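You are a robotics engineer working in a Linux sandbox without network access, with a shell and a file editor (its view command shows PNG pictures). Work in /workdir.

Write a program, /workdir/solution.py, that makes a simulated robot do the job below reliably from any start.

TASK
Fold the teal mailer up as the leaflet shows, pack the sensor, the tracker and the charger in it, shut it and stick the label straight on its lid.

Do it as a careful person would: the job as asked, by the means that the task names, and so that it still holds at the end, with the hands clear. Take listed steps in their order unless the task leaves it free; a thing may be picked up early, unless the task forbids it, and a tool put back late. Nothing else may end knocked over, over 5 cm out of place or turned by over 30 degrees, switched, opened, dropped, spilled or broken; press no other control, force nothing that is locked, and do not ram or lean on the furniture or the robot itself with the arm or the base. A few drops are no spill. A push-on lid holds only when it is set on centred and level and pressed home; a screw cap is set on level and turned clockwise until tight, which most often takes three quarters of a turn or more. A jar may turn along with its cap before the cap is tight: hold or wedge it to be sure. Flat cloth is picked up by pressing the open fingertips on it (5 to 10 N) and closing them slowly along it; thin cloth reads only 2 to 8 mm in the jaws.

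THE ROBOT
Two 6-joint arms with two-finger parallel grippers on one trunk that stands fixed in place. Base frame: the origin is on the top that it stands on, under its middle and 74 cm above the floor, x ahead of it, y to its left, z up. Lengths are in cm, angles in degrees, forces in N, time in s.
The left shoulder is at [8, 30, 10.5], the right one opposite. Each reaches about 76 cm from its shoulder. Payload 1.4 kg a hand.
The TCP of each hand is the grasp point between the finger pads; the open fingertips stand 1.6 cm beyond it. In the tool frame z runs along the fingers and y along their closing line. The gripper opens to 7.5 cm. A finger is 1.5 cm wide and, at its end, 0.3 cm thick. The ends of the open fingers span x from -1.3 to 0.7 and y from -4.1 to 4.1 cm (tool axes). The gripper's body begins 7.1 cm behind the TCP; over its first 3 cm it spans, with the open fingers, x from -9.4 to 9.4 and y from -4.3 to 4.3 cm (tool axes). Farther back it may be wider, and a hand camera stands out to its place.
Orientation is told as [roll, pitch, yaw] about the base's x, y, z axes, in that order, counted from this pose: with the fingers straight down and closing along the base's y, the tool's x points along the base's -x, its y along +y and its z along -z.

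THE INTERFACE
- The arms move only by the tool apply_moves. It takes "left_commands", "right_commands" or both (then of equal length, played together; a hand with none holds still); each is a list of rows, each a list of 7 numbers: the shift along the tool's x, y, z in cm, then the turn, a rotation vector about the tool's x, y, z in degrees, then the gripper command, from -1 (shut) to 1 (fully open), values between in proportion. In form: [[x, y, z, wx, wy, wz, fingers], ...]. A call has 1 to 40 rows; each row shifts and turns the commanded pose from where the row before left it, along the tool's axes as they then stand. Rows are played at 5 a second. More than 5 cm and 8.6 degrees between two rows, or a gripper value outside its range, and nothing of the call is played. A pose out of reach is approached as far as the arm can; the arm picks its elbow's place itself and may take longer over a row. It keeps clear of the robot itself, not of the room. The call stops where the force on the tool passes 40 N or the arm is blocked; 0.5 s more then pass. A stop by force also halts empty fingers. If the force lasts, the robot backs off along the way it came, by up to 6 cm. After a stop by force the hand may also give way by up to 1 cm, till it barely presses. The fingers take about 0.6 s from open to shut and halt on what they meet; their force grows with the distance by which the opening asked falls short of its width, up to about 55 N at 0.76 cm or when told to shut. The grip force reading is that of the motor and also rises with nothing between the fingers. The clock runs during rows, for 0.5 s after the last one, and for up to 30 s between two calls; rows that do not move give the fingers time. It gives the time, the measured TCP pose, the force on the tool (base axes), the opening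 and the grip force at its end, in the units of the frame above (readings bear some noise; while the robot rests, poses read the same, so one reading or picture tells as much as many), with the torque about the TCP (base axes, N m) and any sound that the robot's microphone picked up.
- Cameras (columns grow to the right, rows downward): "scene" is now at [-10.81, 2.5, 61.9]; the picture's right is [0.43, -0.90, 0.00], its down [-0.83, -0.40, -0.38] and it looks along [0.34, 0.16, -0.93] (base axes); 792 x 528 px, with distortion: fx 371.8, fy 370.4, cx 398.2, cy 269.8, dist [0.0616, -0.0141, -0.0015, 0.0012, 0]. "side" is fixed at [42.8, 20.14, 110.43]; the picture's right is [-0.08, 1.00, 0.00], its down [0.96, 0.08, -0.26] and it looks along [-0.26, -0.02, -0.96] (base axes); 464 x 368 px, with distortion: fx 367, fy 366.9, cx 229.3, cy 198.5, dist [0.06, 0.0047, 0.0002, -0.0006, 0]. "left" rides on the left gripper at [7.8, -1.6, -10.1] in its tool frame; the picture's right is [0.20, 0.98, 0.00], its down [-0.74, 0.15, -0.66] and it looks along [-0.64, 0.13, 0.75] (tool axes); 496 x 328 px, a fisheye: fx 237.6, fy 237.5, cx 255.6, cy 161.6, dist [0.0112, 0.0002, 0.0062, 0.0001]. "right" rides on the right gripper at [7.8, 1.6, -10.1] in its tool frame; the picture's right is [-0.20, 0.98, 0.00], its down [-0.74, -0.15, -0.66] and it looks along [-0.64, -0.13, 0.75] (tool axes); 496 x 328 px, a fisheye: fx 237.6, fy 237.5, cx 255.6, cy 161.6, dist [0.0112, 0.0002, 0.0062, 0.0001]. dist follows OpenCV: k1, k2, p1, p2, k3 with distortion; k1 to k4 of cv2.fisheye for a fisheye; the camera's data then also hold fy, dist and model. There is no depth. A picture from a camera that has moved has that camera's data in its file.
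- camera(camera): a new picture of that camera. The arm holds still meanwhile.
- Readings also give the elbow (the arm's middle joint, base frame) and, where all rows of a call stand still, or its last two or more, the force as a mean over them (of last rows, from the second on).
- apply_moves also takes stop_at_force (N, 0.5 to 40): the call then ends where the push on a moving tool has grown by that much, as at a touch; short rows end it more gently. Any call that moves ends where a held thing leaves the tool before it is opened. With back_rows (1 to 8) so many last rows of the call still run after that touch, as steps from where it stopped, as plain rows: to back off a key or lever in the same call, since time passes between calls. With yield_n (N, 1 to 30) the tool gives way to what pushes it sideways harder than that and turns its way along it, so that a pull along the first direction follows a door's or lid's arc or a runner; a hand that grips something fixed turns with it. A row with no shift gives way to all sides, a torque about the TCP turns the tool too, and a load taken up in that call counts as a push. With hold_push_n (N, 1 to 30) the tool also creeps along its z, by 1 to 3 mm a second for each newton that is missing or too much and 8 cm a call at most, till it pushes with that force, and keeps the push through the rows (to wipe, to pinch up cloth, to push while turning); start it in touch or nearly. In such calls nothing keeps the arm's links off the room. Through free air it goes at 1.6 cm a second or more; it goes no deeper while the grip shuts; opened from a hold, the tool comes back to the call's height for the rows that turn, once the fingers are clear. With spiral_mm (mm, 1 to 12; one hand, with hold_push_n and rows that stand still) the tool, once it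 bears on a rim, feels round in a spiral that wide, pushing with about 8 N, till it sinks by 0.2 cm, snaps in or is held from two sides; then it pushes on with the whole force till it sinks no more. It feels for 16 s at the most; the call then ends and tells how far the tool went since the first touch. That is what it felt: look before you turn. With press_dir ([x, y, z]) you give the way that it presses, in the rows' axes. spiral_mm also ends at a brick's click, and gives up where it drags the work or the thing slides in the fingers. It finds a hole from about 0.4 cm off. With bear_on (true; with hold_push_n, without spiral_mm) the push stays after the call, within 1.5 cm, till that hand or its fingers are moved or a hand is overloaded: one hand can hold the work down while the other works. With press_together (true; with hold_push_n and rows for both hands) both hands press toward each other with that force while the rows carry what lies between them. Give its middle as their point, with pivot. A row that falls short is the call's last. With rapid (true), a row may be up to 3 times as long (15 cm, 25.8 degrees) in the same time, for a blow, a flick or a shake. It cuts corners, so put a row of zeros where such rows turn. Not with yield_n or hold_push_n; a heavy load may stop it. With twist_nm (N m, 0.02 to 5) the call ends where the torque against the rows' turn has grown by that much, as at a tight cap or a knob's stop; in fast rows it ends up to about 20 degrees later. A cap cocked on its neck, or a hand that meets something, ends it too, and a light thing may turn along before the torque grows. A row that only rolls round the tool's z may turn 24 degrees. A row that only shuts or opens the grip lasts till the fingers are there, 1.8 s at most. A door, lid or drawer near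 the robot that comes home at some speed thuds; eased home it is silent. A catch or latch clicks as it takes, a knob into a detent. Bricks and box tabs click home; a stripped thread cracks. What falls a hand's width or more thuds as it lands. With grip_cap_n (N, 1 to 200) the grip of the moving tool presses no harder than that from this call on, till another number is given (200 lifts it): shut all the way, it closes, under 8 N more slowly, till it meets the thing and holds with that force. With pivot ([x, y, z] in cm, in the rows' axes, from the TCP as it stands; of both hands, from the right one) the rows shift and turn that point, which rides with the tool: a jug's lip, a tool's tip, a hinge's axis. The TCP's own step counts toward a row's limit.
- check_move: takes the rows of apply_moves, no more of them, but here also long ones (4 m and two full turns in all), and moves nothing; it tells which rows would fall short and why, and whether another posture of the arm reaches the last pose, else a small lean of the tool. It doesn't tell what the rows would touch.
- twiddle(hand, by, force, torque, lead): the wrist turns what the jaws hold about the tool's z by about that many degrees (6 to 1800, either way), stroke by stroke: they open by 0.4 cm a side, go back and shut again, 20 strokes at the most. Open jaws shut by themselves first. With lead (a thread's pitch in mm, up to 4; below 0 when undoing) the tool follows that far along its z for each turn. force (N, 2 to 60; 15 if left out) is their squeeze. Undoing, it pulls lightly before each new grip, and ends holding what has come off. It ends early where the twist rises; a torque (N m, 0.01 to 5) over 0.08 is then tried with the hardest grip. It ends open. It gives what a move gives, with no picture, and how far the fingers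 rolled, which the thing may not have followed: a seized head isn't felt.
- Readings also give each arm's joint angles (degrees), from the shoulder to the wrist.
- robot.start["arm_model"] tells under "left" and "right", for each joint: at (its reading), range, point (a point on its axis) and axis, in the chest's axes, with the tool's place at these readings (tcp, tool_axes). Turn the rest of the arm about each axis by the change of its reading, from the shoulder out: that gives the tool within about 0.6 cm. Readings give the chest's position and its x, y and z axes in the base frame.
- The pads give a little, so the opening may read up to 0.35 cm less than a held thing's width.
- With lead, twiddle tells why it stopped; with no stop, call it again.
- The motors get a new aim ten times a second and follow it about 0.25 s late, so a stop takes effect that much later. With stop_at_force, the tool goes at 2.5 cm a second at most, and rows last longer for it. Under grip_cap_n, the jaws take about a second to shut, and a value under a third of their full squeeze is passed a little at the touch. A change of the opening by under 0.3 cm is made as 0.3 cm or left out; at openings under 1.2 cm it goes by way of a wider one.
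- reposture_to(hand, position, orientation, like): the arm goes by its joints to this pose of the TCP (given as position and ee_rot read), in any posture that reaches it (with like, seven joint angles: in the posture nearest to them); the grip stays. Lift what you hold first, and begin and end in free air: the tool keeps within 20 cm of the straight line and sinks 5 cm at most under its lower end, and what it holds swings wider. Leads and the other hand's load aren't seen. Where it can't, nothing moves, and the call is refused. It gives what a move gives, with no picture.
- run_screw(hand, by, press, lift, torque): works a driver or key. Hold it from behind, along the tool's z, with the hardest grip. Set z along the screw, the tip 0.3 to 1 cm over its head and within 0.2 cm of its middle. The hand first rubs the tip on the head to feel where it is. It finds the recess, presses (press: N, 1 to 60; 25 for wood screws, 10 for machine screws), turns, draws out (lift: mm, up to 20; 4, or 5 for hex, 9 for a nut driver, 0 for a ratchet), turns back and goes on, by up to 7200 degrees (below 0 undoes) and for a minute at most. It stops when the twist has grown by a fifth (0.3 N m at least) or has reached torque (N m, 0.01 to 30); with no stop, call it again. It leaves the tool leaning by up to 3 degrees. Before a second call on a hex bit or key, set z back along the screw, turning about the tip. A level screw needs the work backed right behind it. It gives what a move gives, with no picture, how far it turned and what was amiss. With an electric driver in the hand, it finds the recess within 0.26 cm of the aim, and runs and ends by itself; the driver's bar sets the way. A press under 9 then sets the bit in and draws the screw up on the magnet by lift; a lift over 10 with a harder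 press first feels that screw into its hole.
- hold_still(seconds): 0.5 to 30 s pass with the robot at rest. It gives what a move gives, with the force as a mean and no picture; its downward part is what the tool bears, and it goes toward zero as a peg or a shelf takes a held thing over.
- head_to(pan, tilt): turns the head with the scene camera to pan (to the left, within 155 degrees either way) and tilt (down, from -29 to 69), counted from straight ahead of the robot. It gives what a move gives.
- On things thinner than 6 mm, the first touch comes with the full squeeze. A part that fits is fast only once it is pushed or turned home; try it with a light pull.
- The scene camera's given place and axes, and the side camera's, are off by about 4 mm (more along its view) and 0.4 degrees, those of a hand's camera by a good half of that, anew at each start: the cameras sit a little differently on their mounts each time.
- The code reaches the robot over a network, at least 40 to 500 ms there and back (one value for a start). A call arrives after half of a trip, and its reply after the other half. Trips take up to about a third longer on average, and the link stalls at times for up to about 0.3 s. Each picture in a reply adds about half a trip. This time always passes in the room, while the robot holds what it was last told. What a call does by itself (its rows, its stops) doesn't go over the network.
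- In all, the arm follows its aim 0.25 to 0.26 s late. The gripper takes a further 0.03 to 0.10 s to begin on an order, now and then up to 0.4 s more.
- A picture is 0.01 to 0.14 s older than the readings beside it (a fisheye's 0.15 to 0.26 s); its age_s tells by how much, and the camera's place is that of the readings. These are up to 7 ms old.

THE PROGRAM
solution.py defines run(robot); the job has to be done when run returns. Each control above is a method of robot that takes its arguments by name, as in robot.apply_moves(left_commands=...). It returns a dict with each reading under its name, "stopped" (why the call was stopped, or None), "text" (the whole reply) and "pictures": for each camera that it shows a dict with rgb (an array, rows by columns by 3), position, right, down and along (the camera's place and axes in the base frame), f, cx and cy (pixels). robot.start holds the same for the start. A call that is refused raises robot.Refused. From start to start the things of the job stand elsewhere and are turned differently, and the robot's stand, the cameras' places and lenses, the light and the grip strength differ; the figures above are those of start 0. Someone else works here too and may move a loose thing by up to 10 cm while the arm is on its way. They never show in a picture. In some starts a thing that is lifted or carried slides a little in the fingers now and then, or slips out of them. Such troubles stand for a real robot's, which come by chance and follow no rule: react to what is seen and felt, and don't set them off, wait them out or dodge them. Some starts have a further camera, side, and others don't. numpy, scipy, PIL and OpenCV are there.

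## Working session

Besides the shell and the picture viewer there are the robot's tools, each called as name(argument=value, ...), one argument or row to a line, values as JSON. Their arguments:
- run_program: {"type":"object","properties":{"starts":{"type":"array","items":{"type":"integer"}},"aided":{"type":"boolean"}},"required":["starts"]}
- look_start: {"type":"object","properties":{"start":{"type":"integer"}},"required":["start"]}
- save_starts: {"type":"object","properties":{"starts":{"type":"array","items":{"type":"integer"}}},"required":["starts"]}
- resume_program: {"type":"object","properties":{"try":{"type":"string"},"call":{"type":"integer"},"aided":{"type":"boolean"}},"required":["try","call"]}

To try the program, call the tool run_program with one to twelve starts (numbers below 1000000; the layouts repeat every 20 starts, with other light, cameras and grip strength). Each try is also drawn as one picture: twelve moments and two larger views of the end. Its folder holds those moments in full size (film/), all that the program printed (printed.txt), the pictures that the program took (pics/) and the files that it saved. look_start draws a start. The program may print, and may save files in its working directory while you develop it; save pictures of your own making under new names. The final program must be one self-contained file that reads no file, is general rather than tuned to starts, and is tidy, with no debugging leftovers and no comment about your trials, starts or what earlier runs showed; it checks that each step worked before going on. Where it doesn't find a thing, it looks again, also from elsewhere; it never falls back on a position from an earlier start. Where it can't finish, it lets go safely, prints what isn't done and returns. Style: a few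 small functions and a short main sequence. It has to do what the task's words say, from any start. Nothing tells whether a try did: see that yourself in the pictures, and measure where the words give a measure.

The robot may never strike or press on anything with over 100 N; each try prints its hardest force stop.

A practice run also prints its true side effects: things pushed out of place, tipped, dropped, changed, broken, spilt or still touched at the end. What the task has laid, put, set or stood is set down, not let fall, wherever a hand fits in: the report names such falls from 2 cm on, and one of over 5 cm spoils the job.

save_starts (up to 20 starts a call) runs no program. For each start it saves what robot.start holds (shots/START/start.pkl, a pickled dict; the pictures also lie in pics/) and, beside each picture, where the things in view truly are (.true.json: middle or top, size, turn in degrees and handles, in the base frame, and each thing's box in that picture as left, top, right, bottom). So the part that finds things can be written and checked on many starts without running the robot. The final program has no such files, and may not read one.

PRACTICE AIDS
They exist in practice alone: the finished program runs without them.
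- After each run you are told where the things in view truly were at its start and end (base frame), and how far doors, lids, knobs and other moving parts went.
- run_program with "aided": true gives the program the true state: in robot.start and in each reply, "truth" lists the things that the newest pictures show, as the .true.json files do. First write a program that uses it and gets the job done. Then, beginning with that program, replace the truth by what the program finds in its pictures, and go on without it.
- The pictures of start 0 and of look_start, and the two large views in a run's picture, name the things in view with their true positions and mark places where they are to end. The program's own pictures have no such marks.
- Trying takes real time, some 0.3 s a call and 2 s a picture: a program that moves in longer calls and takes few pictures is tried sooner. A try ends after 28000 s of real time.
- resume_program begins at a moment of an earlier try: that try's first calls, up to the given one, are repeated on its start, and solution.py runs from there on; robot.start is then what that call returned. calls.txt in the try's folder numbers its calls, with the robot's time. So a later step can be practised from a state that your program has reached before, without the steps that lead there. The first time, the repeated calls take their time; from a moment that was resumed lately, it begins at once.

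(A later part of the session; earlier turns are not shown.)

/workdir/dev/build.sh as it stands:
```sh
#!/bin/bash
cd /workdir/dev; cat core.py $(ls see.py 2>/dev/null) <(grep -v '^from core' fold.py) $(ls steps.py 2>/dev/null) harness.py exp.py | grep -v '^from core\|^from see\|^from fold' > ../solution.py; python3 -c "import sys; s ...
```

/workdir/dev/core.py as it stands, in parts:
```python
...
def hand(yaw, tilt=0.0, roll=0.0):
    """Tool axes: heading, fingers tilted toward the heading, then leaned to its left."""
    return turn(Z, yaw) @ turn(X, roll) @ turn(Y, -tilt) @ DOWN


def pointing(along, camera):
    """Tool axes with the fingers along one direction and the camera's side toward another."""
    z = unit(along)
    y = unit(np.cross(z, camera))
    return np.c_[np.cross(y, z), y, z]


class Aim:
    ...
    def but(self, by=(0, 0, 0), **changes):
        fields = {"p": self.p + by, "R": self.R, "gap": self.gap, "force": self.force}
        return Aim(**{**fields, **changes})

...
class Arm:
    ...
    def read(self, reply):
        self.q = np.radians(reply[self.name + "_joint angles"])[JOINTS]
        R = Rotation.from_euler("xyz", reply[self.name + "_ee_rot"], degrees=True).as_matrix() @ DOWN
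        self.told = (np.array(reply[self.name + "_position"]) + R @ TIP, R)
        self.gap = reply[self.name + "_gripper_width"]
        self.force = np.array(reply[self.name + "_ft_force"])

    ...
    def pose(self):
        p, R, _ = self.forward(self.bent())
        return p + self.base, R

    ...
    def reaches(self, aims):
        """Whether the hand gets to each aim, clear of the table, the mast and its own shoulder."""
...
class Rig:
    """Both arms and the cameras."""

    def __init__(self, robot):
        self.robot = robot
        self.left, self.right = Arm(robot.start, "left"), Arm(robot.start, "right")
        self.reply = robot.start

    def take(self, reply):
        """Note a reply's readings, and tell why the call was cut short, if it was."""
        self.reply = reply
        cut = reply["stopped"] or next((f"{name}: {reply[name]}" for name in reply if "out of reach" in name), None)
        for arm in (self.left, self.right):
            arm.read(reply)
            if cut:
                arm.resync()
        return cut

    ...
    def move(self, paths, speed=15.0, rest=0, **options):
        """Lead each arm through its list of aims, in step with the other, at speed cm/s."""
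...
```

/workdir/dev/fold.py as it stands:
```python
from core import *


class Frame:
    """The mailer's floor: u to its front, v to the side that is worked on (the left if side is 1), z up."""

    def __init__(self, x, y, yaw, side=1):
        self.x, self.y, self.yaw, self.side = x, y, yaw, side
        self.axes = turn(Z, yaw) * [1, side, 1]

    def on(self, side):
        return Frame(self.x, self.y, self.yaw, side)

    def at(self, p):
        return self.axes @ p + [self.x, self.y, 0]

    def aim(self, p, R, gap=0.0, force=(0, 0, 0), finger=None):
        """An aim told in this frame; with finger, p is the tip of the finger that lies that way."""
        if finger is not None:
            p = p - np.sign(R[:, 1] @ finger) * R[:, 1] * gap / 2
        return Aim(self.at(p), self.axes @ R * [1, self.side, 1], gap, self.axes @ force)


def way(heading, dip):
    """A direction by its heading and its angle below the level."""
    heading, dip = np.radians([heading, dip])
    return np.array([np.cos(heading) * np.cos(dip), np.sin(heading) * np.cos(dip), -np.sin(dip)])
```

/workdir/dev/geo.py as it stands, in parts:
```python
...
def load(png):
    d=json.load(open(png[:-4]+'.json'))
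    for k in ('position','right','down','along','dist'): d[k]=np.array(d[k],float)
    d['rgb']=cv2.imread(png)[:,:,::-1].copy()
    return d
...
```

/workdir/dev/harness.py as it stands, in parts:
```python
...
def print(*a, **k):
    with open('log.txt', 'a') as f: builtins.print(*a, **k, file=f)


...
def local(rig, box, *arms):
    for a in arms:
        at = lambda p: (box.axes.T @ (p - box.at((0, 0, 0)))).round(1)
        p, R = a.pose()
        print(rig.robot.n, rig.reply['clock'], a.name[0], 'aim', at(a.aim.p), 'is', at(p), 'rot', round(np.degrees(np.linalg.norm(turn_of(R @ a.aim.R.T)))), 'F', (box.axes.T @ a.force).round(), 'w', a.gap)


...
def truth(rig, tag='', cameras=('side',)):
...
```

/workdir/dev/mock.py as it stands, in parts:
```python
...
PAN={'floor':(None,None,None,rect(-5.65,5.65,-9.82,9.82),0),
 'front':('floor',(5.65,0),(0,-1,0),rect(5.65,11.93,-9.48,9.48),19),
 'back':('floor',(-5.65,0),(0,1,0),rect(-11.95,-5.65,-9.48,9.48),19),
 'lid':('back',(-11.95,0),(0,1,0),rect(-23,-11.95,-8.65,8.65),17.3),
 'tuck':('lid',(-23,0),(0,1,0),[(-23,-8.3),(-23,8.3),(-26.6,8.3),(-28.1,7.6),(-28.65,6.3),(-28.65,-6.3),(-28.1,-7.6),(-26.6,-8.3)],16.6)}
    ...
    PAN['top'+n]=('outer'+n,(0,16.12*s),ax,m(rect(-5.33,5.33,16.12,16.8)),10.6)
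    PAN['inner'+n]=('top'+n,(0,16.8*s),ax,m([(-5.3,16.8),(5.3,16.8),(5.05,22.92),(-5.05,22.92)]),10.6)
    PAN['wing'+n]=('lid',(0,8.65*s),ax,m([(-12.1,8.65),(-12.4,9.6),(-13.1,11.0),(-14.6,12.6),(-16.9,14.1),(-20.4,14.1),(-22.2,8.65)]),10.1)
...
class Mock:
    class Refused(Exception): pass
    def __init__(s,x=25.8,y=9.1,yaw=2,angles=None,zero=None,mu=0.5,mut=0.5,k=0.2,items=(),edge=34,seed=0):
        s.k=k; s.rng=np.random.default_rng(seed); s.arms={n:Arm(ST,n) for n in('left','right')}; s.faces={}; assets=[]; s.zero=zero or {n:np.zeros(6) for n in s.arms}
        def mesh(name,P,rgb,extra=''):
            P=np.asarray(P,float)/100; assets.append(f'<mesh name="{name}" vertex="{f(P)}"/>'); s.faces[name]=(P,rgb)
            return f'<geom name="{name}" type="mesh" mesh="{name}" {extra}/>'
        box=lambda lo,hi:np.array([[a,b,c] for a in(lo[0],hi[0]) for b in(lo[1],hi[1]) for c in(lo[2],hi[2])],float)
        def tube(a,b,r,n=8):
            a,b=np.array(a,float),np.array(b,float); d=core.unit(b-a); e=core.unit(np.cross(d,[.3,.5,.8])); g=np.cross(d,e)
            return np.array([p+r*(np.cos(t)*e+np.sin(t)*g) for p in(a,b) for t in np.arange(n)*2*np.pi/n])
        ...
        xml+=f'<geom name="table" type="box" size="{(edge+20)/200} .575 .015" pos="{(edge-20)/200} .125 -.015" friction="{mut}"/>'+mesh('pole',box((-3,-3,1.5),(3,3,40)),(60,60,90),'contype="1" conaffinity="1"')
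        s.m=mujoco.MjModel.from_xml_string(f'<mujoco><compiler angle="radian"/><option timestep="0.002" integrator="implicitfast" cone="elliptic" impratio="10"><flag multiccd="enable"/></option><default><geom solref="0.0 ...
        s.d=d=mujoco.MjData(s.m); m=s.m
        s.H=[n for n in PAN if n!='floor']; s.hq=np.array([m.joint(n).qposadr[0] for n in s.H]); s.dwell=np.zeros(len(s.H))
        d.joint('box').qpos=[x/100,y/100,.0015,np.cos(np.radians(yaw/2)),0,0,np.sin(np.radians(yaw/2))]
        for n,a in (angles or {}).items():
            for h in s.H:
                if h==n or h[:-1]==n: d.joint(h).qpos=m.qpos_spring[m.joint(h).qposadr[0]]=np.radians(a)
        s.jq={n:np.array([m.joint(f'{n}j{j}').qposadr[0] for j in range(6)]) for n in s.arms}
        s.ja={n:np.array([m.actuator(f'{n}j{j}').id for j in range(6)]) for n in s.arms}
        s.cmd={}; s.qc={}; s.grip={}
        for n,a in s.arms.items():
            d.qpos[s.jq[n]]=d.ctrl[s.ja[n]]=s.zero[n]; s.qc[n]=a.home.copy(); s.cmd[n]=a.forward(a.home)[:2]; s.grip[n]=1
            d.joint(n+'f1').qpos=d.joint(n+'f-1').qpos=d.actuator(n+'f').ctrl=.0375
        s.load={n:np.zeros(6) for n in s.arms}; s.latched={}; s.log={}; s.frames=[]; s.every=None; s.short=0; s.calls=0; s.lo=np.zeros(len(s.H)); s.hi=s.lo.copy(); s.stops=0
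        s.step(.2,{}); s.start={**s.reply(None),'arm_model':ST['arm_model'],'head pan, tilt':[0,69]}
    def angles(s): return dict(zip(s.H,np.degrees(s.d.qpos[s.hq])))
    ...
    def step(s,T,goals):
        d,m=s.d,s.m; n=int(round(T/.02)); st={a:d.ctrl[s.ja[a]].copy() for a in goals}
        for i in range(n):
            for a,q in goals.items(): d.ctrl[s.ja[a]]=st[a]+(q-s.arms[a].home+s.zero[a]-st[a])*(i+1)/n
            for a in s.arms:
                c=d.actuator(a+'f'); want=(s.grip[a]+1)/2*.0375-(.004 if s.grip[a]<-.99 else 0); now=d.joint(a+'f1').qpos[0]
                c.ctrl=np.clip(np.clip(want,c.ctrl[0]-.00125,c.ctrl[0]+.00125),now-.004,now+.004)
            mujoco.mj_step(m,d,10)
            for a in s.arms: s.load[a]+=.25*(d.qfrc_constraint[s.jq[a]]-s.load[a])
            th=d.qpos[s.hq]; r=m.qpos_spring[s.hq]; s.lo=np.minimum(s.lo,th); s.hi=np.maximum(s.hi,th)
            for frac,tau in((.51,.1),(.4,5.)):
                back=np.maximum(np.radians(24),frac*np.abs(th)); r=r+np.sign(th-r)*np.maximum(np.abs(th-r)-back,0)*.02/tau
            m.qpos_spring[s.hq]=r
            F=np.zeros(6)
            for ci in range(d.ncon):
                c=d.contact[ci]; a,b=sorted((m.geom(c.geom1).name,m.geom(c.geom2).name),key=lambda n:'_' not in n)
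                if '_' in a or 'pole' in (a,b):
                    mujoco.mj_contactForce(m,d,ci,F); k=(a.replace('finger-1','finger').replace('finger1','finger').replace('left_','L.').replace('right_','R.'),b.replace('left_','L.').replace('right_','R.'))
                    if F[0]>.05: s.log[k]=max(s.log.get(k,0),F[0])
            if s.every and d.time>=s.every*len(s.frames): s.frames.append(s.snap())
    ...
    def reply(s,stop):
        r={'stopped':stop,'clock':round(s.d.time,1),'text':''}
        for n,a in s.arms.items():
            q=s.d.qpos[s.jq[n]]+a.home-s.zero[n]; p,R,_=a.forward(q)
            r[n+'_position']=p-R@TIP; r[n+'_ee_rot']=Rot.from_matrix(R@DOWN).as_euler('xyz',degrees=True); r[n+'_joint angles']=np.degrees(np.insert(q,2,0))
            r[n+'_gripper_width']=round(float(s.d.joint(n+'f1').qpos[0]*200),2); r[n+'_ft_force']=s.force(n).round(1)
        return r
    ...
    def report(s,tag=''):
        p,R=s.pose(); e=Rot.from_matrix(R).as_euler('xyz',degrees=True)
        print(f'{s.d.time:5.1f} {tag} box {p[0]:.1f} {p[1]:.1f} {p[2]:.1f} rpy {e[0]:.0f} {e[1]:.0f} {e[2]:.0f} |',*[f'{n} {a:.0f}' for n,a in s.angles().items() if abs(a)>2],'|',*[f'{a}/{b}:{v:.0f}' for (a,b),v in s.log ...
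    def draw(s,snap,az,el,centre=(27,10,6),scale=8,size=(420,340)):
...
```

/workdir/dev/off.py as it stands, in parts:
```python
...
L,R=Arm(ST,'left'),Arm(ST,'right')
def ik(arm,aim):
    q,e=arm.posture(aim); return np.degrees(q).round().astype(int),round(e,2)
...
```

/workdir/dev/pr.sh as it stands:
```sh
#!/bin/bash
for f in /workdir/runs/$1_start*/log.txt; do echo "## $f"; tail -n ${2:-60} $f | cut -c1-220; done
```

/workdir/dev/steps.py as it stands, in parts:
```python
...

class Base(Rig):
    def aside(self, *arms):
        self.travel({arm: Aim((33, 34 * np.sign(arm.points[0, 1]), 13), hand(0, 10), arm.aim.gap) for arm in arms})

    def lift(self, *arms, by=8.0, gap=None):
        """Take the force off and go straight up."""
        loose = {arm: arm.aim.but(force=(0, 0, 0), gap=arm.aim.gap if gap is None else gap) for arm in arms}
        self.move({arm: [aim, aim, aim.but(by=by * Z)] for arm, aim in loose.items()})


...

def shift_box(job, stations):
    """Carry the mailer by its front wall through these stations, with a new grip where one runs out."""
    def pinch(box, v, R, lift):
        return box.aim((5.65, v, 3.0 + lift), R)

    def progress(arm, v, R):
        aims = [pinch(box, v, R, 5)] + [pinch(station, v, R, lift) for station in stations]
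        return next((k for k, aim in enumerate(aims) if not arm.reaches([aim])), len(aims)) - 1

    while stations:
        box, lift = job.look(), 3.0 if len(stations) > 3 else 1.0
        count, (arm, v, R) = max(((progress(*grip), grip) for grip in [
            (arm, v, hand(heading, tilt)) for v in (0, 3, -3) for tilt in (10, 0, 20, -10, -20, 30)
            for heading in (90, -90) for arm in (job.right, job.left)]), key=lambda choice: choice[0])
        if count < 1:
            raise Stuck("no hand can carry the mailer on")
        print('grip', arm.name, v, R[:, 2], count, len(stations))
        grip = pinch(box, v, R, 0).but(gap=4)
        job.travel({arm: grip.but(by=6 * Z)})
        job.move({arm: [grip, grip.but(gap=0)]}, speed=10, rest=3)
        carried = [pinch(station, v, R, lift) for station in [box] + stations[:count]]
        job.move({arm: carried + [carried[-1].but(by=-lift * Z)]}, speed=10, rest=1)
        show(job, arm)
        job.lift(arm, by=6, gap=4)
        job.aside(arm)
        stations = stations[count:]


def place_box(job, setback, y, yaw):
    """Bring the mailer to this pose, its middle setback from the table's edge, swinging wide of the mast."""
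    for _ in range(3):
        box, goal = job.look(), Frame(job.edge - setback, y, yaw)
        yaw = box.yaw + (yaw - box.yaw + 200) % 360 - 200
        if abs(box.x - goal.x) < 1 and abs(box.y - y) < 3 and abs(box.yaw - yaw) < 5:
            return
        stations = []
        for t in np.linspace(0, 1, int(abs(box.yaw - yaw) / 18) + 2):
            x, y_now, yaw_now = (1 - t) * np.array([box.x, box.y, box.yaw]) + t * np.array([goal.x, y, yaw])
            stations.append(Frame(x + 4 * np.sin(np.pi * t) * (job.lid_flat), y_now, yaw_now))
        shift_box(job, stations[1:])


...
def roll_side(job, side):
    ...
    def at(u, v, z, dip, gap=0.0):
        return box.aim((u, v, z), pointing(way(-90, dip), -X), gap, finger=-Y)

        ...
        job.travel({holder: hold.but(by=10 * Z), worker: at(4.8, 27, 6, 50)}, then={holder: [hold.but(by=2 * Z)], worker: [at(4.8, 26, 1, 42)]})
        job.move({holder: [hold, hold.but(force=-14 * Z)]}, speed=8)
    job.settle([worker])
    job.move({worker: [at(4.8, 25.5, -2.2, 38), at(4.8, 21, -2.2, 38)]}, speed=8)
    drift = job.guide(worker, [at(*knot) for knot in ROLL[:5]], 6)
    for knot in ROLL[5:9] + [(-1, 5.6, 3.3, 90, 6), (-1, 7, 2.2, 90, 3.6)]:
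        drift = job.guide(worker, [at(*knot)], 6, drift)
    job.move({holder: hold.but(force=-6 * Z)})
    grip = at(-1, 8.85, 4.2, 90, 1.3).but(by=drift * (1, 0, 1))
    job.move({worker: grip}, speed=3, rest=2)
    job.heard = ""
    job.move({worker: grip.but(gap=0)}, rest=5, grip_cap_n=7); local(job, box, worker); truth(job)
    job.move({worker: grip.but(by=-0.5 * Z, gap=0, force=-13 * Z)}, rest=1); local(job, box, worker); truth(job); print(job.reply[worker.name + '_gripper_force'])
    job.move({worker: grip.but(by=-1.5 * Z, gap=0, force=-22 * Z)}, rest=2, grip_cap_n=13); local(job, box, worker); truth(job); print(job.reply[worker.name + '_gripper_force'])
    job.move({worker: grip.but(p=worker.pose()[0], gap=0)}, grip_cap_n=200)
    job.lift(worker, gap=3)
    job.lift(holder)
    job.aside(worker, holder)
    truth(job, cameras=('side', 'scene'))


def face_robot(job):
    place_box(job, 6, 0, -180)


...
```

resume_program(
  try="024_start11",
  call=184,
  aided=true,
)

```text
start 11: the program ran to its end; ended at 438 s after 105 calls; force stops 0; side effects: kit mailer front is still touched; kit mailer lid is still touched; kit mailer flap is still touched; picture: runs/031_start11/film.png
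truly, at the start (base frame, cm): teal mailer middle [25.8, 9.1, 0.2], turned 92.0 degrees; sensor middle [24.7, -21.1, 0.9], turned 88.0 degrees; teal mailer inside top [25.4, 9.1, 0.3], turned 92.0 degrees; tracker middle [13.4, -19.8, 0.9], turned 118.0 degrees; charger middle [1.3, -14.4, 0.9], turned 87.0 degrees; label middle [13.2, 53.2, 7.5], turned 119.0 degrees; teal mailer right front ear middle [34.1, 21.3, 0.2], turned to -0.0 degrees (shut 90.0, open 0.0); teal mailer right inner wall middle [25.3, 29.0, 0.2], turned to 0.0 degrees (shut 90.0, open 0.0); teal mailer right wall top middle [25.4, 25.6, 0.2], turned to 0.0 degrees (shut 90.0, open 0.0); teal mailer right outer wall middle [25.5, 22.1, 0.2], turned to -0.0 degrees (shut 90.0, open 0.0); teal mailer front wall middle [34.6, 9.3, 0.2], turned to -0.0 degrees (shut 90.0, open 0.0); teal mailer left inner wall middle [26.4, -10.8, 0.2], turned to 0.0 degrees (shut 90.0, open 0.0); teal mailer right back ear middle [16.8, 20.8, 0.2], turned to 0.0 degrees (shut 90.0, open 0.0); teal mailer left wall top middle [26.3, -7.4, 0.2], turned to 0.0 degrees (shut 90.0, open 0.0); teal mailer left front ear middle [34.8, -2.6, 0.2], turned to -0.0 degrees (shut 90.0, open 0.0); teal mailer left outer wall middle [26.2, -3.9, 0.2], turned to -0.0 degrees (shut 90.0, open 0.0)
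truly, at the end (base frame, cm): teal mailer middle [16.6, -26.0, 0.2], turned -79.0 degrees; sensor middle [29.7, -36.5, 0.9], turned 120.0 degrees; teal mailer inside top [17.0, -25.9, 0.3], turned -79.0 degrees; tracker middle [8.8, -26.9, 0.9], turned 101.0 degrees; charger middle [1.3, -14.4, 0.9], turned 87.0 degrees; label middle [13.2, 53.2, 7.5], turned 119.0 degrees; teal mailer lid middle [18.5, -25.6, 10.6], turned to 40.9 degrees (shut 90.0, open 0.0); teal mailer back wall middle [22.1, -24.9, 3.3], turned to 90.6 degrees (shut 90.0, open 0.0); teal mailer tuck flap middle [12.7, -26.8, 16.3], turned to 12.9 degrees (shut 90.0, open 0.0); teal mailer left lid wing middle [16.4, -14.8, 10.7], turned to -3.5 degrees (shut 90.0, open 0.0); teal mailer left wall top middle [14.7, -16.7, 6.5], turned to 83.5 degrees (shut 90.0, open 0.0); teal mailer front wall middle [11.1, -27.1, 3.3], turned to 91.2 degrees (shut 90.0, open 0.0); teal mailer left outer wall middle [14.7, -16.3, 3.3], turned to 89.6 degrees (shut 90.0, open 0.0); teal mailer right lid wing middle [20.6, -36.4, 10.6], turned to 0.1 degrees (shut 90.0, open 0.0); teal mailer right back ear middle [21.5, -34.7, 3.1], turned to 89.4 degrees (shut 90.0, open 0.0); teal mailer right inner wall middle [18.7, -36.7, 6.1], turned to 74.5 degrees (shut 90.0, open 0.0)
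truly, parts that move: teal mailer right front ear turns from 90 (shut) to 0 (open) degrees: -0 at the start, -0 to 90.1 on the way, 87.5 at the end; teal mailer right inner wall turns from 90 (shut) to 0 (open) degrees: 0 at the start, 0 to 110.4 on the way, 74.5 at the end; teal mailer right wall top turns from 90 (shut) to 0 (open) degrees: 0 at the start, 0 to 99 on the way, 52.5 at the end; teal mailer right outer wall turns from 90 (shut) to 0 (open) degrees: -0 at the start, -0 to 90.4 on the way, 48.7 at the end; teal mailer front wall turns from 90 (shut) to 0 (open) degrees: -0 at the start, -0 to 92.3 on the way, 91.2 at the end; teal mailer left inner wall turns from 90 (shut) to 0 (open) degrees: 0 at the start, -0.2 to 108.7 on the way, 95.8 at the end; teal mailer right back ear turns from 90 (shut) to 0 (open) degrees: 0 at the start, 0 to 90.5 on the way, 89.4 at the end; teal mailer left wall top turns from 90 (shut) to 0 (open) degrees: 0 at the start, -0.1 to 98.7 on the way, 83.5 at the end
```

```bash
cd /workdir/dev; ./pr.sh 031 90 | sed 's/ tilt 0//'; cat mt.py off.py t9.py; python3 -c "
import pickle; s=pickle.load(open('../shots/11/start.pkl','rb')); print(s['arm_model']['left'])"
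```

```text
## /workdir/runs/031_start11/log.txt
resumed /workdir/runs/024_start11/ck_9.mark
  T 186  box [31.9, -0.4, 0.2] -1 -fe 85 -be 93
     ? IK left 0.6 [32. 27. 77. 81. 86. 31.]
  T 195  box [32.2, -0.5, 0.2] -3 -be 93 -fe 85 +be 89 back 88 front 92 +fe 81
     ! 213 333.6 stopped: stopped in row 6 (left hand): the held thing left the tool; the comman
215 336.7 l aim [-0.3  9.5  4.7] is [-0.8  9.3  4.1] rot 2 F [ 0.  0. -3.] w 0.86
  T 216  box [32.1, -0.5, 0.3] -2 tilt 1 +top 70 +inner 110 +outer 90 +be 90 -be 93 +fe 90 -fe 85 back 87 front 86
217 337.9 l aim [-0.3  9.5  4.2] is [-0.8  9.2  3.7] rot 2 F [ 5. -2. 16.] w 0.86
  T 218  box [32.1, -0.5, 0.2] -2 +top 71 +inner 109 +outer 90 +be 90 -be 93 +fe 90 -fe 85 back 87 front 86
37.3
219 339.2 l aim [-0.3  9.5  3.2] is [-1.   9.4  3.5] rot 2 F [ 2. -0. 28.] w 0.86
  T 220  box [32.1, -0.5, 0.2] -2 +top 71 +inner 110 +outer 90 +be 90 -be 93 +fe 90 -fe 85 back 87 front 86
37.0
  T 226  box [32.1, -0.4, 0.2] -2 +top 52 +inner 64 +outer 51 -fe 85 +fe 84
== 10 <lambda> call 227 t 349.3 cpu 0
  T 229  box [32.1, -0.4, 0.2] -2 +top 52 +inner 64 +outer 51 -fe 85 +fe 84
     ! 246 374.1 stopped: stopped in row 6 (right hand): the held thing left the tool; the comma
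248 376.9 r aim [-1.   9.5  4. ] is [-1.   9.6  3.7] rot 1 F [-1. -1. -0.] w 1.03
  T 249  box [32.2, -0.4, 0.2] -2 -top 69 -inner 109 -outer 90 -be 90 -fe 90 +be 89 back 86 +fe 83 +outer 50 +inner 64
     ! 250 378.5 heard: click, click
250 378.5 r aim [-1.   9.5  3.5] is [-1.   9.6  1.5] rot 2 F [ 0. -1.  8.] w 0.88
  T 251  box [32.2, -0.4, 0.2] -2 -outer 90 -inner 98 -be 90 -top 82 -fe 90 +be 89 back 86 +fe 83 +outer 50 +inner 64
29.7
252 380.0 r aim [-1.   9.5  2.5] is [-1.1  9.7  1.3] rot 2 F [ 2. -2. 23.] w 0.88
  T 253  box [32.2, -0.4, 0.2] -2 -outer 90 -inner 98 -be 90 -top 82 -fe 90 +be 89 back 87 +fe 84 +outer 50 +inner 64
29.4
  T 259  box [32.2, -0.4, 0.2] -2 +top 52 +inner 64 +outer 50 -top 82 -outer 90 -fe 90 -inner 97 +fe 84
== 11 <lambda> call 260 t 389.2 cpu 0
  T 262  box [32.2, -0.4, 0.2] -2 +top 52 +inner 64 +outer 50 -top 82 -outer 90 -fe 90 -inner 97 +fe 84
  T 264  box [32.2, -0.4, 0.2] -2 +top 52 +inner 64 +outer 50 -top 82 -outer 90 -fe 90 -inner 97 +fe 84
grip right 0 [ 0.    0.17 -0.98] 8 10
267 403.1  r aim [24.2 -3.4  3. ] err [-0.4 -0.1 -0.6] [-0.  1. -0.] F [ 1. -1.  2.] w 0.22
  T 271  box [28.6, -0.4, 0.2] -145 +top 52 +inner 63 +fe 86 +outer 50 -be 90 lid -44 -top 82 -outer 90
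grip left 0 [ 0.    0.17 -0.98] 2 2
274 418.1  l aim [22.4 -0.   3. ] err [-0.1  0.9 -0.4] [ 3.  0. -1.] F [2. 2. 3.] w 0.0
  T 278  box [19.2, -21.8, 0.2] -139 +top 52 +inner 62 +outer 49 +be 89 +fe 88 lid -47 back 91 tuck 19 front 91
  T 280  box [19.2, -21.8, 0.2] -139 +top 52 +inner 62 +outer 49 +be 89 +fe 88 lid -47 back 91 tuck 19 front 91
grip left 0 [ 0.    0.5  -0.87] 3 3
     ! 281 431.3 left hand out of reach, ap: row 26 (row 26: the arm would meet the other arm; short by 1.5 cm and 
     ! 282 432.1 left hand out of reach, ap: row 1 (row 1: the arm would meet the other arm; short by 3.4 cm and 4.
     ! 283 432.9 left hand out of reach, ap: row 1 (row 1: the arm would meet the other arm; short by 2.3 cm and 3.
     ! 284 433.7 left hand out of reach, ap: row 1 (row 1: the arm would meet the other arm; short by 3.3 cm and 4.
     ! 285 434.5 left hand out of reach, ap: row 1 (row 1: the arm would meet the other arm; short by 4.0 cm and 4.
     ! 286 435.3 left hand out of reach, ap: row 1 (row 1: the arm would meet the other arm; short by 3.3 cm and 4.
     ! 287 436.1 left hand out of reach, ap: row 1 (row 1: the arm would meet the other arm; short by 3.9 cm and 4.
     ! 288 436.9 left hand out of reach, ap: row 1 (row 1: the arm would meet the other arm; short by 3.8 cm and 4.
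     ! 289 437.8 left hand out of reach, ap: row 1 (row 1: the arm would meet the other arm; short by 3.3 cm and 4.
STUCK the arm was held up (left hand out of reach, approached as far as the arm can: row 1 (row 1: the arm would meet the other arm; short by 3.3 cm and 4.0 degrees))
from mock import *
from fold import *
np.set_printoptions(precision=2,suppress=True,linewidth=200)
class T:
    def __init__(s,*a,**k):
        s.M=Mock(*a,**k); s.rig=Rig(s.M); s.S=[]
    def box(s,side=1):
        p,B=s.M.pose(); return Frame(p[0],p[1],np.degrees(np.arctan2(B[1,0],B[0,0])),side)
    def go(s,paths,tag='',snap=True,**k):
        s.rig.move(paths,**k); s.M.report(tag)
        for a in paths:
            p,R,_=a.forward(a.goal); e=np.linalg.norm(p-a.aim.p); r=np.degrees(np.linalg.norm(turn_of(R@a.aim.R.T)))
            if e>.1 or r>1: print('      IK',a.name,round(e,1),round(r),np.degrees(a.goal).round())
        if snap: s.S.append(s.M.snap())
    def film(s,pick=None,**k): s.M.film('/workdir/view/m.png',[s.S[i] for i in pick] if pick else s.S,**k)
import pickle,sys,json,glob
sys.path.insert(0,'/workdir/dev')
from core import *
from fold import *
np.set_printoptions(precision=2,suppress=True,linewidth=200)
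ST=pickle.load(open('/workdir/shots/11/start.pkl','rb'))
L,R=Arm(ST,'left'),Arm(ST,'right')
def ik(arm,aim):
    q,e=arm.posture(aim); return np.degrees(q).round().astype(int),round(e,2)
def things(s):
    T={}
    for f in glob.glob(f'/workdir/shots/{s}/pics/*.true.json'):
        d=json.load(open(f))
        for t in (d if isinstance(d,list) else d.get('things',d.get('truth',[]))): T[t['name']]=t
    return T
from mt import *
t=T(29.5,-2,-100,angles={'front':88,'fear':-20}); rig=t.rig; L,R=rig.left,rig.right
b=t.box(1)
def plow(u,v,z,dip=35,hd=5,f=(0,0,0)): return b.aim((u,v,z),pointing(way(hd,dip),-Y),0,f)
def arc(a,f,dip,hd=5,off=.5,r=5.0):
    out,up=way(180,-a),way(180,-a-90); p=np.array([-5.65,1,.15])+r*out-off*up
    return plow(*p,dip,hd,f*up)
h=b.aim((2.8,-1,.3),pointing(way(180,78),-Y))
rig.travel({R:h.but(by=10*Z),L:plow(-33,6,5,33,20)},then={R:[h.but(by=2*Z)],L:[plow(-32,6,-1,33,20)]}); t.M.report('near')
t.go({R:[h,h.but(force=-22*Z)]},'hold',speed=8,snap=False)
t.go({L:[plow(-28,6,-1.5,33,20),plow(-27,6,0,32,20),plow(-25.5,5.5,4,20,25)]},'in',speed=8)
t.go({L:[plow(-22,5,8.5,10,30)]},'22',speed=8)
t.go({L:[plow(-17,4,9.5,8,30)]},'17',speed=8)
t.go({L:[plow(-12.5,3,8,12,25),plow(-9.5,2,5.5,22,15)]},'9',speed=8)
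t.go({L:[arc(a,f,d) for a,f,d in((75,3,28),(90,4,30))]},'90',speed=8)
t.go({L:[arc(a,f,d) for a,f,d in((105,5,32),(120,6,34))]},'120',speed=8)
t.go({L:[arc(a,f,d,off=.3) for a,f,d in((135,9,35),(146,16,35))]},'146',speed=4,rest=1)
t.M.hold_still(4)
t.go({L:[arc(a,f,35) for a,f in((130,4),(105,1),(85,0))]+[plow(-16,3,5)]},'back',speed=8)
t.film(views=((-10,12),),centre=(30,8,7),scale=7)
{'at': [0.55, 25.02, 0.0, 75.9, 80.27, 89.16, 0.85], 'range': [[-148.0, 173.0], [-88.0, 118.0], [0.0, 0.0], [2.0, 175.0], [-88.0, 88.0], [2.0, 178.0], [-118.0, 118.0]], 'point': [[6.0, 30.0, -4.09], [8.0, 29.98, 0.0], [8.0, 29.98, 0.0], [19.16, 29.87, 23.93], [44.35, 29.63, 25.18], [48.15, 29.6, 17.7], [44.13, 29.59, 14.25]], 'axis': [[0.0, 0.0, -1.0], [0.0095, 1.0, 0.0], [0.0, 0.0, 0.0], [0.0095, 1.0, 0.0], [0.0095, 1.0, 0.0], [0.9997, -0.0095, -0.0207], [0.0208, 0.0145, 0.9997]], 'slides': [False, False, False, False, False, False, False], 'tcp': [39.46, 29.37, 1.25], 'tool_axes': [[-0.9998, -0.0053, 0.0209], [-0.0056, 0.9999, -0.0143], [-0.0208, -0.0145, -0.9997]]}
```

View /workdir/runs/031_start11/film.png

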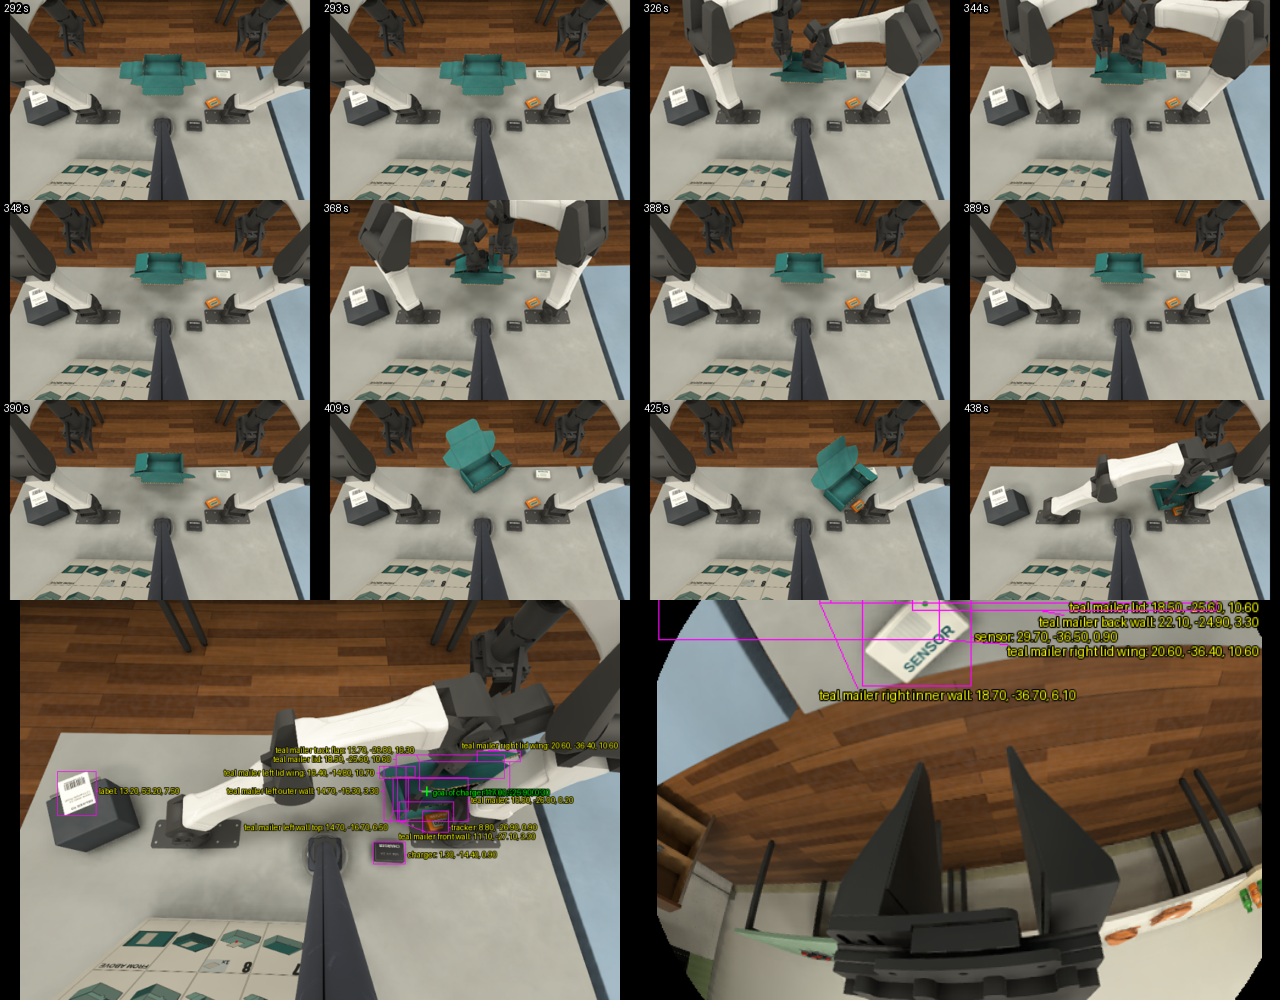

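```bash
cd /workdir/dev
python3 - <<'E'
s=open('steps.py').read()
a=s.index("    grip = at(-1, 8.85, 4.2, 90, 1.3)"); b=s.index("    job.lift(worker, gap=3)")
s=s[:a]+'''    grip = at(-1, 8.6, 4.6, 90, 1.8).but(by=drift * (1, 0, 1))
    job.clicks = 0
    for gap in (0.88, 0.8, 0.94, 0.72, 0.85):
        job.move({worker: grip}, speed=4, rest=1); local(job, box, worker); truth(job)
        job.move({worker: [grip.but(gap=gap), grip.but(by=-0.5 * Z, gap=gap), grip.but(by=-1.5 * Z, gap=gap, force=-22 * Z)]}, speed=2, rest=2)
        local(job, box, worker); truth(job); print(gap, job.reply[worker.name + '_gripper_force'])
        job.move({worker: grip.but(p=worker.pose()[0], gap=gap)})
        job.move({worker: worker.aim.but(gap=1.8)}, rest=1)
        if job.clicks >= 2:
            break
'''+s[b:]
s=s.replace('''def shift_box(job, stations):
    """Carry the mailer by its front wall through these stations, with a new grip where one runs out."""
    def pinch(box, v, R, lift):
        return box.aim((5.65, v, 3.0 + lift), R)
''','''def shift_box(job, stations):
    """Carry the mailer by a wall through these stations, with a new grip where one runs out."""
    def pinch(box, spot, R, lift):
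        return box.aim((*spot, 3.0 + lift), R)
''')
s=s.replace('''        count, (arm, v, R) = max(((progress(*grip), grip) for grip in [
            (arm, v, hand(heading, tilt)) for v in (0, 3, -3) for tilt in (10, 0, 20, -10, -20, 30)
            for heading in (90, -90) for arm in (job.right, job.left)]), key=lambda choice: choice[0])
''','''        grips = [(arm, (5.65, v), hand(heading, tilt)) for v in (0, 3, -3) for tilt in (10, 0, 20, -10, -20, 30)
                 for heading in (90, -90) for arm in (job.right, job.left)]
        if job.walled:
            grips = [grip for grip in grips if grip[0] is job.right] + [(job.right, (0, 9.48), hand(180, 22))] * (box.yaw % 360 < 280 < box.yaw % 360 + 180)
        count, (arm, v, R) = max(((progress(*grip), grip) for grip in grips), key=lambda choice: choice[0])
''')
s=s.replace("def face_robot(job):\n","def face_robot(job):\n    job.walled = True\n")
s=s.replace("class Base(Rig):\n","class Base(Rig):\n    walled = False\n\n")
s=s.replace("""        if abs(box.x - goal.x) < 1 and""","""        if abs(box.x - goal.x) < 1 and""")
open('steps.py','w').write(s)
s=open('core.py').read()
s=s.replace("""        self.reply = reply
        cut =""","""        self.reply = reply
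        self.clicks += str(reply.get("heard")).count("click")
        cut =""").replace('''    """Both arms and the cameras."""
''','''    """Both arms and the cameras."""

    clicks = 0
''')
open('core.py','w').write(s)
s=open('mock.py').read()
s=s.replace("edge=34,seed=0):","edge=34,seed=0,lock=(),most=None):")
s=s.replace("""            for frac,tau in((.51,.1),(.4,5.)):
                back=np.maximum(np.radians(24),frac*np.abs(th)); r=r+np.sign(th-r)*np.maximum(np.abs(th-r)-back,0)*.02/tau
            m.qpos_spring[s.hq]=r
""","""            s.most=np.maximum(s.most,np.abs(th)); back=np.maximum(np.radians(13),.485*s.most)
            r=r+np.sign(th-r)*np.maximum(np.abs(th-r)-back,0)*.3
            r=r+np.sign(th-r)*np.maximum(np.abs(th-r)-.82*back,0)*.02/5
            m.qpos_spring[s.hq]=np.where(s.lock,m.qpos_spring[s.hq],r); m.jnt_stiffness[s.hj]=np.where(s.lock,6,s.tau/back)
""")
s=s.replace("        s.jq={n:","""        s.hj=np.array([m.joint(n).id for n in s.H]); s.lock=np.array([h in lock or h[:-1] in lock for h in s.H]); s.tau=np.array([.25*PAN[h][4]/19 for h in s.H])
        s.most=np.array([np.radians((most or {}).get(h,(most or {}).get(h[:-1],0))) for h in s.H]); s.most=np.maximum(s.most,np.abs(d.qpos[s.hq])/.515)
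        s.jq={n:""")
s=s.replace("""for n,a in s.angles().items() if abs(a)>2]""","""for (n,a),l in zip(s.angles().items(),s.lock) if abs(a)>2 and not l]""")
s=s.replace("(5.05,22.92),(-5.05,22.92)","(5.05,22.9),(-5.05,22.9)")
open('mock.py','w').write(s)
E
./build.sh; cat > t12.py <<'E'
from off import *
import steps
class J: pass
for x0 in (28,):
  b=Frame(x0,0,-180)
  # side wall grips during the turn
  for yaw in (-100,-130,-160,-180):
    print(yaw,R.reaches([Frame(29,0,yaw).aim((0,9.48,z),hand(180,22)) for z in (3,6,9)]),ik(R,Frame(29,0,yaw).aim((0,9.48,3),hand(180,22))))
  for v,roll in ((5.4,13),(0,0),(-5.4,-13)):
    print('pack',v,[ (R.reaches([b.aim((0,v,z),hand(180,22,roll))]),ik(R,b.aim((0,v,z),hand(180,22,roll)))) for z in (.8,10)])
  def lid(phi,s,v,d): return np.array([-5.65,v,6.45])+s*way(0,-phi)+d*way(0,90-phi)
  for side,arm in ((1,R),(-1,L)):
    bb=b.on(side)
    for cam in (1,-1):
     for g in (0,15,30):
      out=[]
      for phi,beta in ((135,0),(120,50),(100,110),(70,100),(50,90)):
        t=way(0,beta-phi); p=lid(phi,11.05,5.3,0)+3.2*t
        a=bb.aim(p,pointing(-Y*np.cos(np.radians(g))-t*np.sin(np.radians(g)),cam*t)); out.append((int(arm.reaches([a])),*ik(arm,a)[0][3:]))
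      print('tuck',side,cam,g,np.array(out).tolist())
    for g in (20,35,50):
      out=[]
      for al in (0,50,100):
        phi=90; w=Y*np.cos(np.radians(al))+way(0,90-phi)*np.sin(np.radians(al)); s=way(0,-phi)
        p=lid(phi,6,8.65,0)+2.5*w
        a=bb.aim(p,pointing(-w*np.cos(np.radians(g))-s*np.sin(np.radians(g)),s)); a2=bb.aim(p,pointing(-w*np.cos(np.radians(g))-s*np.sin(np.radians(g)),-s))
        out.append((int(arm.reaches([a])),int(arm.reaches([a2])),*ik(arm,a)[0],*ik(arm,a2)[0][5:]))
      print('wing',side,g,np.array(out).tolist())
E
python3 t12.py
```

```text
-100 True (array([ 39,  27,  89,  47,  76, -39]), np.float64(0.0))
-130 True (array([ 37,  15, 106,  37,  85, -12]), np.float64(0.0))
-160 True (array([ 41,   6, 118,  36,  98,  19]), np.float64(0.0))
-180 True (array([ 46,   2, 121,  41, 106,  43]), np.float64(0.0))
pack 5.4 [(True, (array([ 47,   1, 130,  25,  98,  48]), np.float64(0.0))), (True, (array([ 47,  -5, 113,  47,  98,  48]), np.float64(0.0)))]
pack 0 [(True, (array([ 57,  19, 106,  43, 108,  55]), np.float64(0.0))), (True, (array([ 57,  15,  90,  63, 108,  55]), np.float64(0.0)))]
pack -5.4 [(True, (array([ 64,  41,  73,  68, 115,  62]), np.float64(0.0))), (False, (array([ 64,  38,  56,  85, 115,  61]), np.float64(0.56)))]
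tuck 1 1 0 [[0, 73, 5, 115], [0, -3, 7, 115], [1, -62, 12, 80], [1, -65, 15, 60], [1, -71, 17, 50]]
tuck 1 1 15 [[0, 79, 11, 115], [0, 5, 21, 115], [1, -75, 28, 85], [0, -85, 30, 69], [0, -85, 31, 55]]
tuck 1 1 30 [[0, 85, 23, 115], [1, 23, 36, 110], [1, -81, 48, 86], [0, -85, 45, 68], [0, -85, 32, 57]]
tuck 1 -1 0 [[1, -50, 9, 45], [1, -47, 12, -20], [1, -70, 16, -100], [0, -85, 18, -115], [0, 55, 5, 115]]
tuck 1 -1 15 [[1, 77, 11, -45], [1, 9, 25, -53], [1, -79, 40, -97], [0, -48, 32, -115], [0, -13, 67, -115]]
tuck 1 -1 30 [[0, 85, 21, -45], [1, 29, 42, -59], [0, -69, 66, -98], [0, -28, 68, -115], [0, -14, 92, -115]]
wing 1 20 [[1, 1, 1, 10, 128, 40, 20, 92, -71], [0, 1, 4, -10, 144, 19, 32, 115, -2], [1, 1, 75, 4, 136, 25, 159, -105, 59]]
wing 1 35 [[1, 1, 3, 4, 123, 48, 35, 95, -68], [0, 1, 6, -11, 137, 33, 40, 115, -2], [1, 1, 72, -1, 129, 41, 144, -104, 60]]
wing 1 50 [[1, 1, 8, 1, 116, 56, 50, 100, -64], [0, 1, 9, -9, 128, 46, 47, 115, -3], [1, 1, 67, -3, 120, 52, 129, -107, 58]]
tuck -1 1 0 [[0, 73, 5, 115], [0, -3, 7, 115], [1, -62, 12, 80], [1, -65, 15, 60], [1, -71, 17, 50]]
tuck -1 1 15 [[0, 79, 11, 115], [0, 5, 21, 115], [1, -75, 28, 85], [0, -85, 30, 69], [0, -85, 31, 55]]
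tuck -1 1 30 [[0, 85, 23, 115], [1, 23, 36, 110], [1, -81, 48, 86], [0, -85, 45, 68], [0, -85, 32, 57]]
tuck -1 -1 0 [[1, -50, 9, 45], [1, -47, 12, -20], [1, -69, 16, -100], [0, 72, 5, 115], [0, 55, 5, 115]]
tuck -1 -1 15 [[1, 77, 11, -45], [1, 9, 25, -53], [1, -79, 40, -97], [0, -48, 32, -115], [0, -13, 67, -115]]
tuck -1 -1 30 [[0, 85, 21, -45], [1, 29, 42, -59], [0, -69, 67, -98], [0, -28, 68, -115], [0, -14, 92, -115]]
wing -1 20 [[1, 1, 1, 10, 128, 40, 20, 92, -71], [0, 1, 4, -10, 144, 19, 32, 115, -2], [1, 1, 75, 4, 136, 25, 159, -105, 59]]
wing -1 35 [[1, 1, 3, 4, 123, 48, 35, 95, -68], [0, 1, 6, -11, 137, 33, 40, 115, -2], [1, 1, 72, -1, 129, 41, 144, -104, 60]]
wing -1 50 [[1, 1, 8, 1, 116, 56, 50, 100, -64], [0, 1, 9, -9, 128, 46, 47, 115, -3], [1, 1, 67, -3, 120, 52, 129, -107, 58]]
```

resume_program(
  try="024_start11",
  call=184,
  aided=true,
)

```text
start 11: the program ran to its end; ended at 427 s after 93 calls; force stops 0; side effects: none; picture: runs/032_start11/film.png
truly, at the start (base frame, cm): teal mailer middle [25.8, 9.1, 0.2], turned 92.0 degrees; sensor middle [24.7, -21.1, 0.9], turned 88.0 degrees; teal mailer inside top [25.4, 9.1, 0.3], turned 92.0 degrees; tracker middle [13.4, -19.8, 0.9], turned 118.0 degrees; charger middle [1.3, -14.4, 0.9], turned 87.0 degrees; label middle [13.2, 53.2, 7.5], turned 119.0 degrees; teal mailer right front ear middle [34.1, 21.3, 0.2], turned to -0.0 degrees (shut 90.0, open 0.0); teal mailer right inner wall middle [25.3, 29.0, 0.2], turned to 0.0 degrees (shut 90.0, open 0.0); teal mailer right wall top middle [25.4, 25.6, 0.2], turned to 0.0 degrees (shut 90.0, open 0.0); teal mailer right outer wall middle [25.5, 22.1, 0.2], turned to -0.0 degrees (shut 90.0, open 0.0);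 teal mailer front wall middle [34.6, 9.3, 0.2], turned to -0.0 degrees (shut 90.0, open 0.0); teal mailer left inner wall middle [26.4, -10.8, 0.2], turned to 0.0 degrees (shut 90.0, open 0.0); teal mailer right back ear middle [16.8, 20.8, 0.2], turned to 0.0 degrees (shut 90.0, open 0.0); teal mailer left wall top middle [26.3, -7.4, 0.2], turned to 0.0 degrees (shut 90.0, open 0.0); teal mailer left front ear middle [34.8, -2.6, 0.2], turned to -0.0 degrees (shut 90.0, open 0.0); teal mailer left outer wall middle [26.2, -3.9, 0.2], turned to -0.0 degrees (shut 90.0, open 0.0)
truly, at the end (base frame, cm): teal mailer middle [27.5, -0.4, 0.2], turned -90.0 degrees; sensor middle [28.4, -31.4, 0.9], turned 85.0 degrees; teal mailer inside top [27.9, -0.4, 0.3], turned -90.0 degrees; tracker middle [12.6, -24.3, 0.9], turned 115.0 degrees; charger middle [1.3, -14.4, 0.9], turned 87.0 degrees; label middle [13.2, 53.2, 7.5], turned 119.0 degrees; teal mailer right lid wing middle [37.1, -11.5, 10.4], turned to 0.1 degrees (shut 90.0, open 0.0); teal mailer left lid wing middle [37.1, 10.6, 10.4], turned to 0.8 degrees (shut 90.0, open 0.0); teal mailer right wall top middle [27.5, -10.0, 6.5], turned to 81.3 degrees (shut 90.0, open 0.0); teal mailer left wall top middle [27.5, 9.1, 6.5], turned to 80.4 degrees (shut 90.0, open 0.0); teal mailer right back ear middle [30.7, -10.0, 3.2], turned to 89.5 degrees (shut 90.0, open 0.0); teal mailer right outer wall middle [27.5, -10.3, 3.3], turned to 89.6 degrees (shut 90.0, open 0.0); teal mailer left outer wall middle [27.5, 9.4, 3.3], turned to 89.6 degrees (shut 90.0, open 0.0); teal mailer right inner wall middle [27.5, -9.6, 3.5], turned to 98.0 degrees (shut 90.0, open 0.0); teal mailer left inner wall middle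 [27.5, 8.7, 3.5], turned to 98.9 degrees (shut 90.0, open 0.0); teal mailer right front ear middle [24.4, -9.9, 3.2], turned to 89.5 degrees (shut 90.0, open 0.0)
truly, parts that move: teal mailer right front ear turns from 90 (shut) to 0 (open) degrees: -0 at the start, -0 to 90.1 on the way, 89.5 at the end; teal mailer right inner wall turns from 90 (shut) to 0 (open) degrees: 0 at the start, 0 to 100.2 on the way, 98 at the end; teal mailer right wall top turns from 90 (shut) to 0 (open) degrees: 0 at the start, 0 to 98.9 on the way, 81.3 at the end; teal mailer right outer wall turns from 90 (shut) to 0 (open) degrees: -0 at the start, -0 to 90.4 on the way, 89.6 at the end; teal mailer front wall turns from 90 (shut) to 0 (open) degrees: -0 at the start, -0 to 92.3 on the way, 90.4 at the end; teal mailer left inner wall turns from 90 (shut) to 0 (open) degrees: 0 at the start, 0 to 100.2 on the way, 98.9 at the end; teal mailer right back ear turns from 90 (shut) to 0 (open) degrees: 0 at the start, 0 to 90.9 on the way, 89.5 at the end; teal mailer left wall top turns from 90 (shut) to 0 (open) degrees: 0 at the start, 0 to 99.3 on the way, 80.4 at the end
```

```bash
cd /workdir/dev; ./pr.sh 032 90 | sed 's/ tilt 0//'
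```

```text
## /workdir/runs/032_start11/log.txt
resumed /workdir/runs/024_start11/ck_9.mark
  T 186  box [31.9, -0.4, 0.2] -1 -fe 85 -be 93
     ? IK left 0.6 [33. 27. 76. 81. 86. 31.]
  T 195  box [32.2, -0.6, 0.2] -3 -be 93 -fe 85 +be 88 back 88 front 92 +fe 81
     ! 213 332.4 stopped: stopped in row 5 (left hand): the held thing left the tool; the comman
214 333.3 l aim [-0.3  9.5  5.2] is [-0.7  8.8  3.9] rot 2 F [-1. -0. -6.] w 1.69
  T 215  box [32.3, -0.5, 1.2] -3 tilt 6 +be 89 +inner 95 +outer 89 +top 76 -be 93 +fe 89 -fe 85 -outer 6 back 88 front 86
     ! 216 335.8 heard: click, click
216 335.8 l aim [-0.3  9.5  3.7] is [-0.8  9.7  1.4] rot 4 F [ 2. -2. 14.] w 0.97
  T 217  box [32.3, -0.2, 0.2] -3 +be 90 +outer 90 +inner 100 +top 80 -be 93 +fe 90 -fe 85 back 88 front 86
0.88 11.0
  T 224  box [32.3, -0.2, 0.2] -3 +top 80 +outer 90 -fe 85 +be 90 +inner 99
== 10 <lambda> call 225 t 347.0 cpu 0
  T 227  box [32.3, -0.2, 0.2] -3 +top 80 +outer 90 -fe 85 +be 90 +inner 99
     ! 245 372.8 stopped: stopped in row 5 (right hand): the held thing left the tool; the comma
246 373.6 r aim [-1.1  9.5  4.3] is [-1.2  9.7  3.4] rot 1 F [-2.  0. -4.] w 1.78
  T 247  box [32.4, -0.2, 0.2] -3 -top 74 -inner 99 -outer 89 -be 90 +inner 99 +be 90 -fe 90 +outer 90 back 88 +top 80
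     ! 248 376.3 stopped: stopped in row 7 (right hand): the held thing left the tool; the comma heard: click, click
249 377.3 r aim [-1.1  9.5  2.8] is [-1.4  9.7  3. ] rot 1 F [ 5. -0. 28.] w 0.86
  T 250  box [32.4, -0.2, 0.2] -3 -top 80 -inner 100 -outer 90 -be 90 +inner 98 -fe 90 +be 90 +outer 90 back 89 +top 81
0.88 55.3
  T 257  box [32.4, -0.2, 0.2] -3 +top 81 -top 80 +outer 90 -outer 90 +be 90 -fe 90 +inner 98 +fe 90
== 11 <lambda> call 258 t 388.1 cpu 0
  T 260  box [32.4, -0.2, 0.2] -3 +top 81 -top 80 +outer 90 -outer 90 +be 90 -fe 90 +inner 98 +fe 90
  T 262  box [32.4, -0.2, 0.2] -3 +top 81 -top 80 +outer 90 -outer 90 +be 90 -fe 90 +inner 98 +fe 90
grip right (5.65, 0) [ 0.    0.17 -0.98] 8 10
265 402.0  r aim [24.3 -3.3  3. ] err [-0.5 -0.3 -0.5] [-0.  2. -0.] F [ 1. -1.  1.] w 0.22
  T 269  box [28.4, -0.6, 0.2] -145 +fe 90 +top 81 +outer 90 -be 90 +inner 98 lid -44 -top 80 +be 90
grip right (5.65, 0) [ 0.   -0.17 -0.98] 2 2
272 418.1  r aim [22.4 -0.   3. ] err [-0.3 -0.1 -0.4] [-0.  1.  0.] F [2. 0. 2.] w 0.22
  T 276  box [27.5, -0.4, 0.2] -180 +top 81 -top 80 +be 90 +outer 90 -be 90 -outer 90 +inner 98 -inner 99
== 12 face_robot call 277 t 426.8 cpu 0
```

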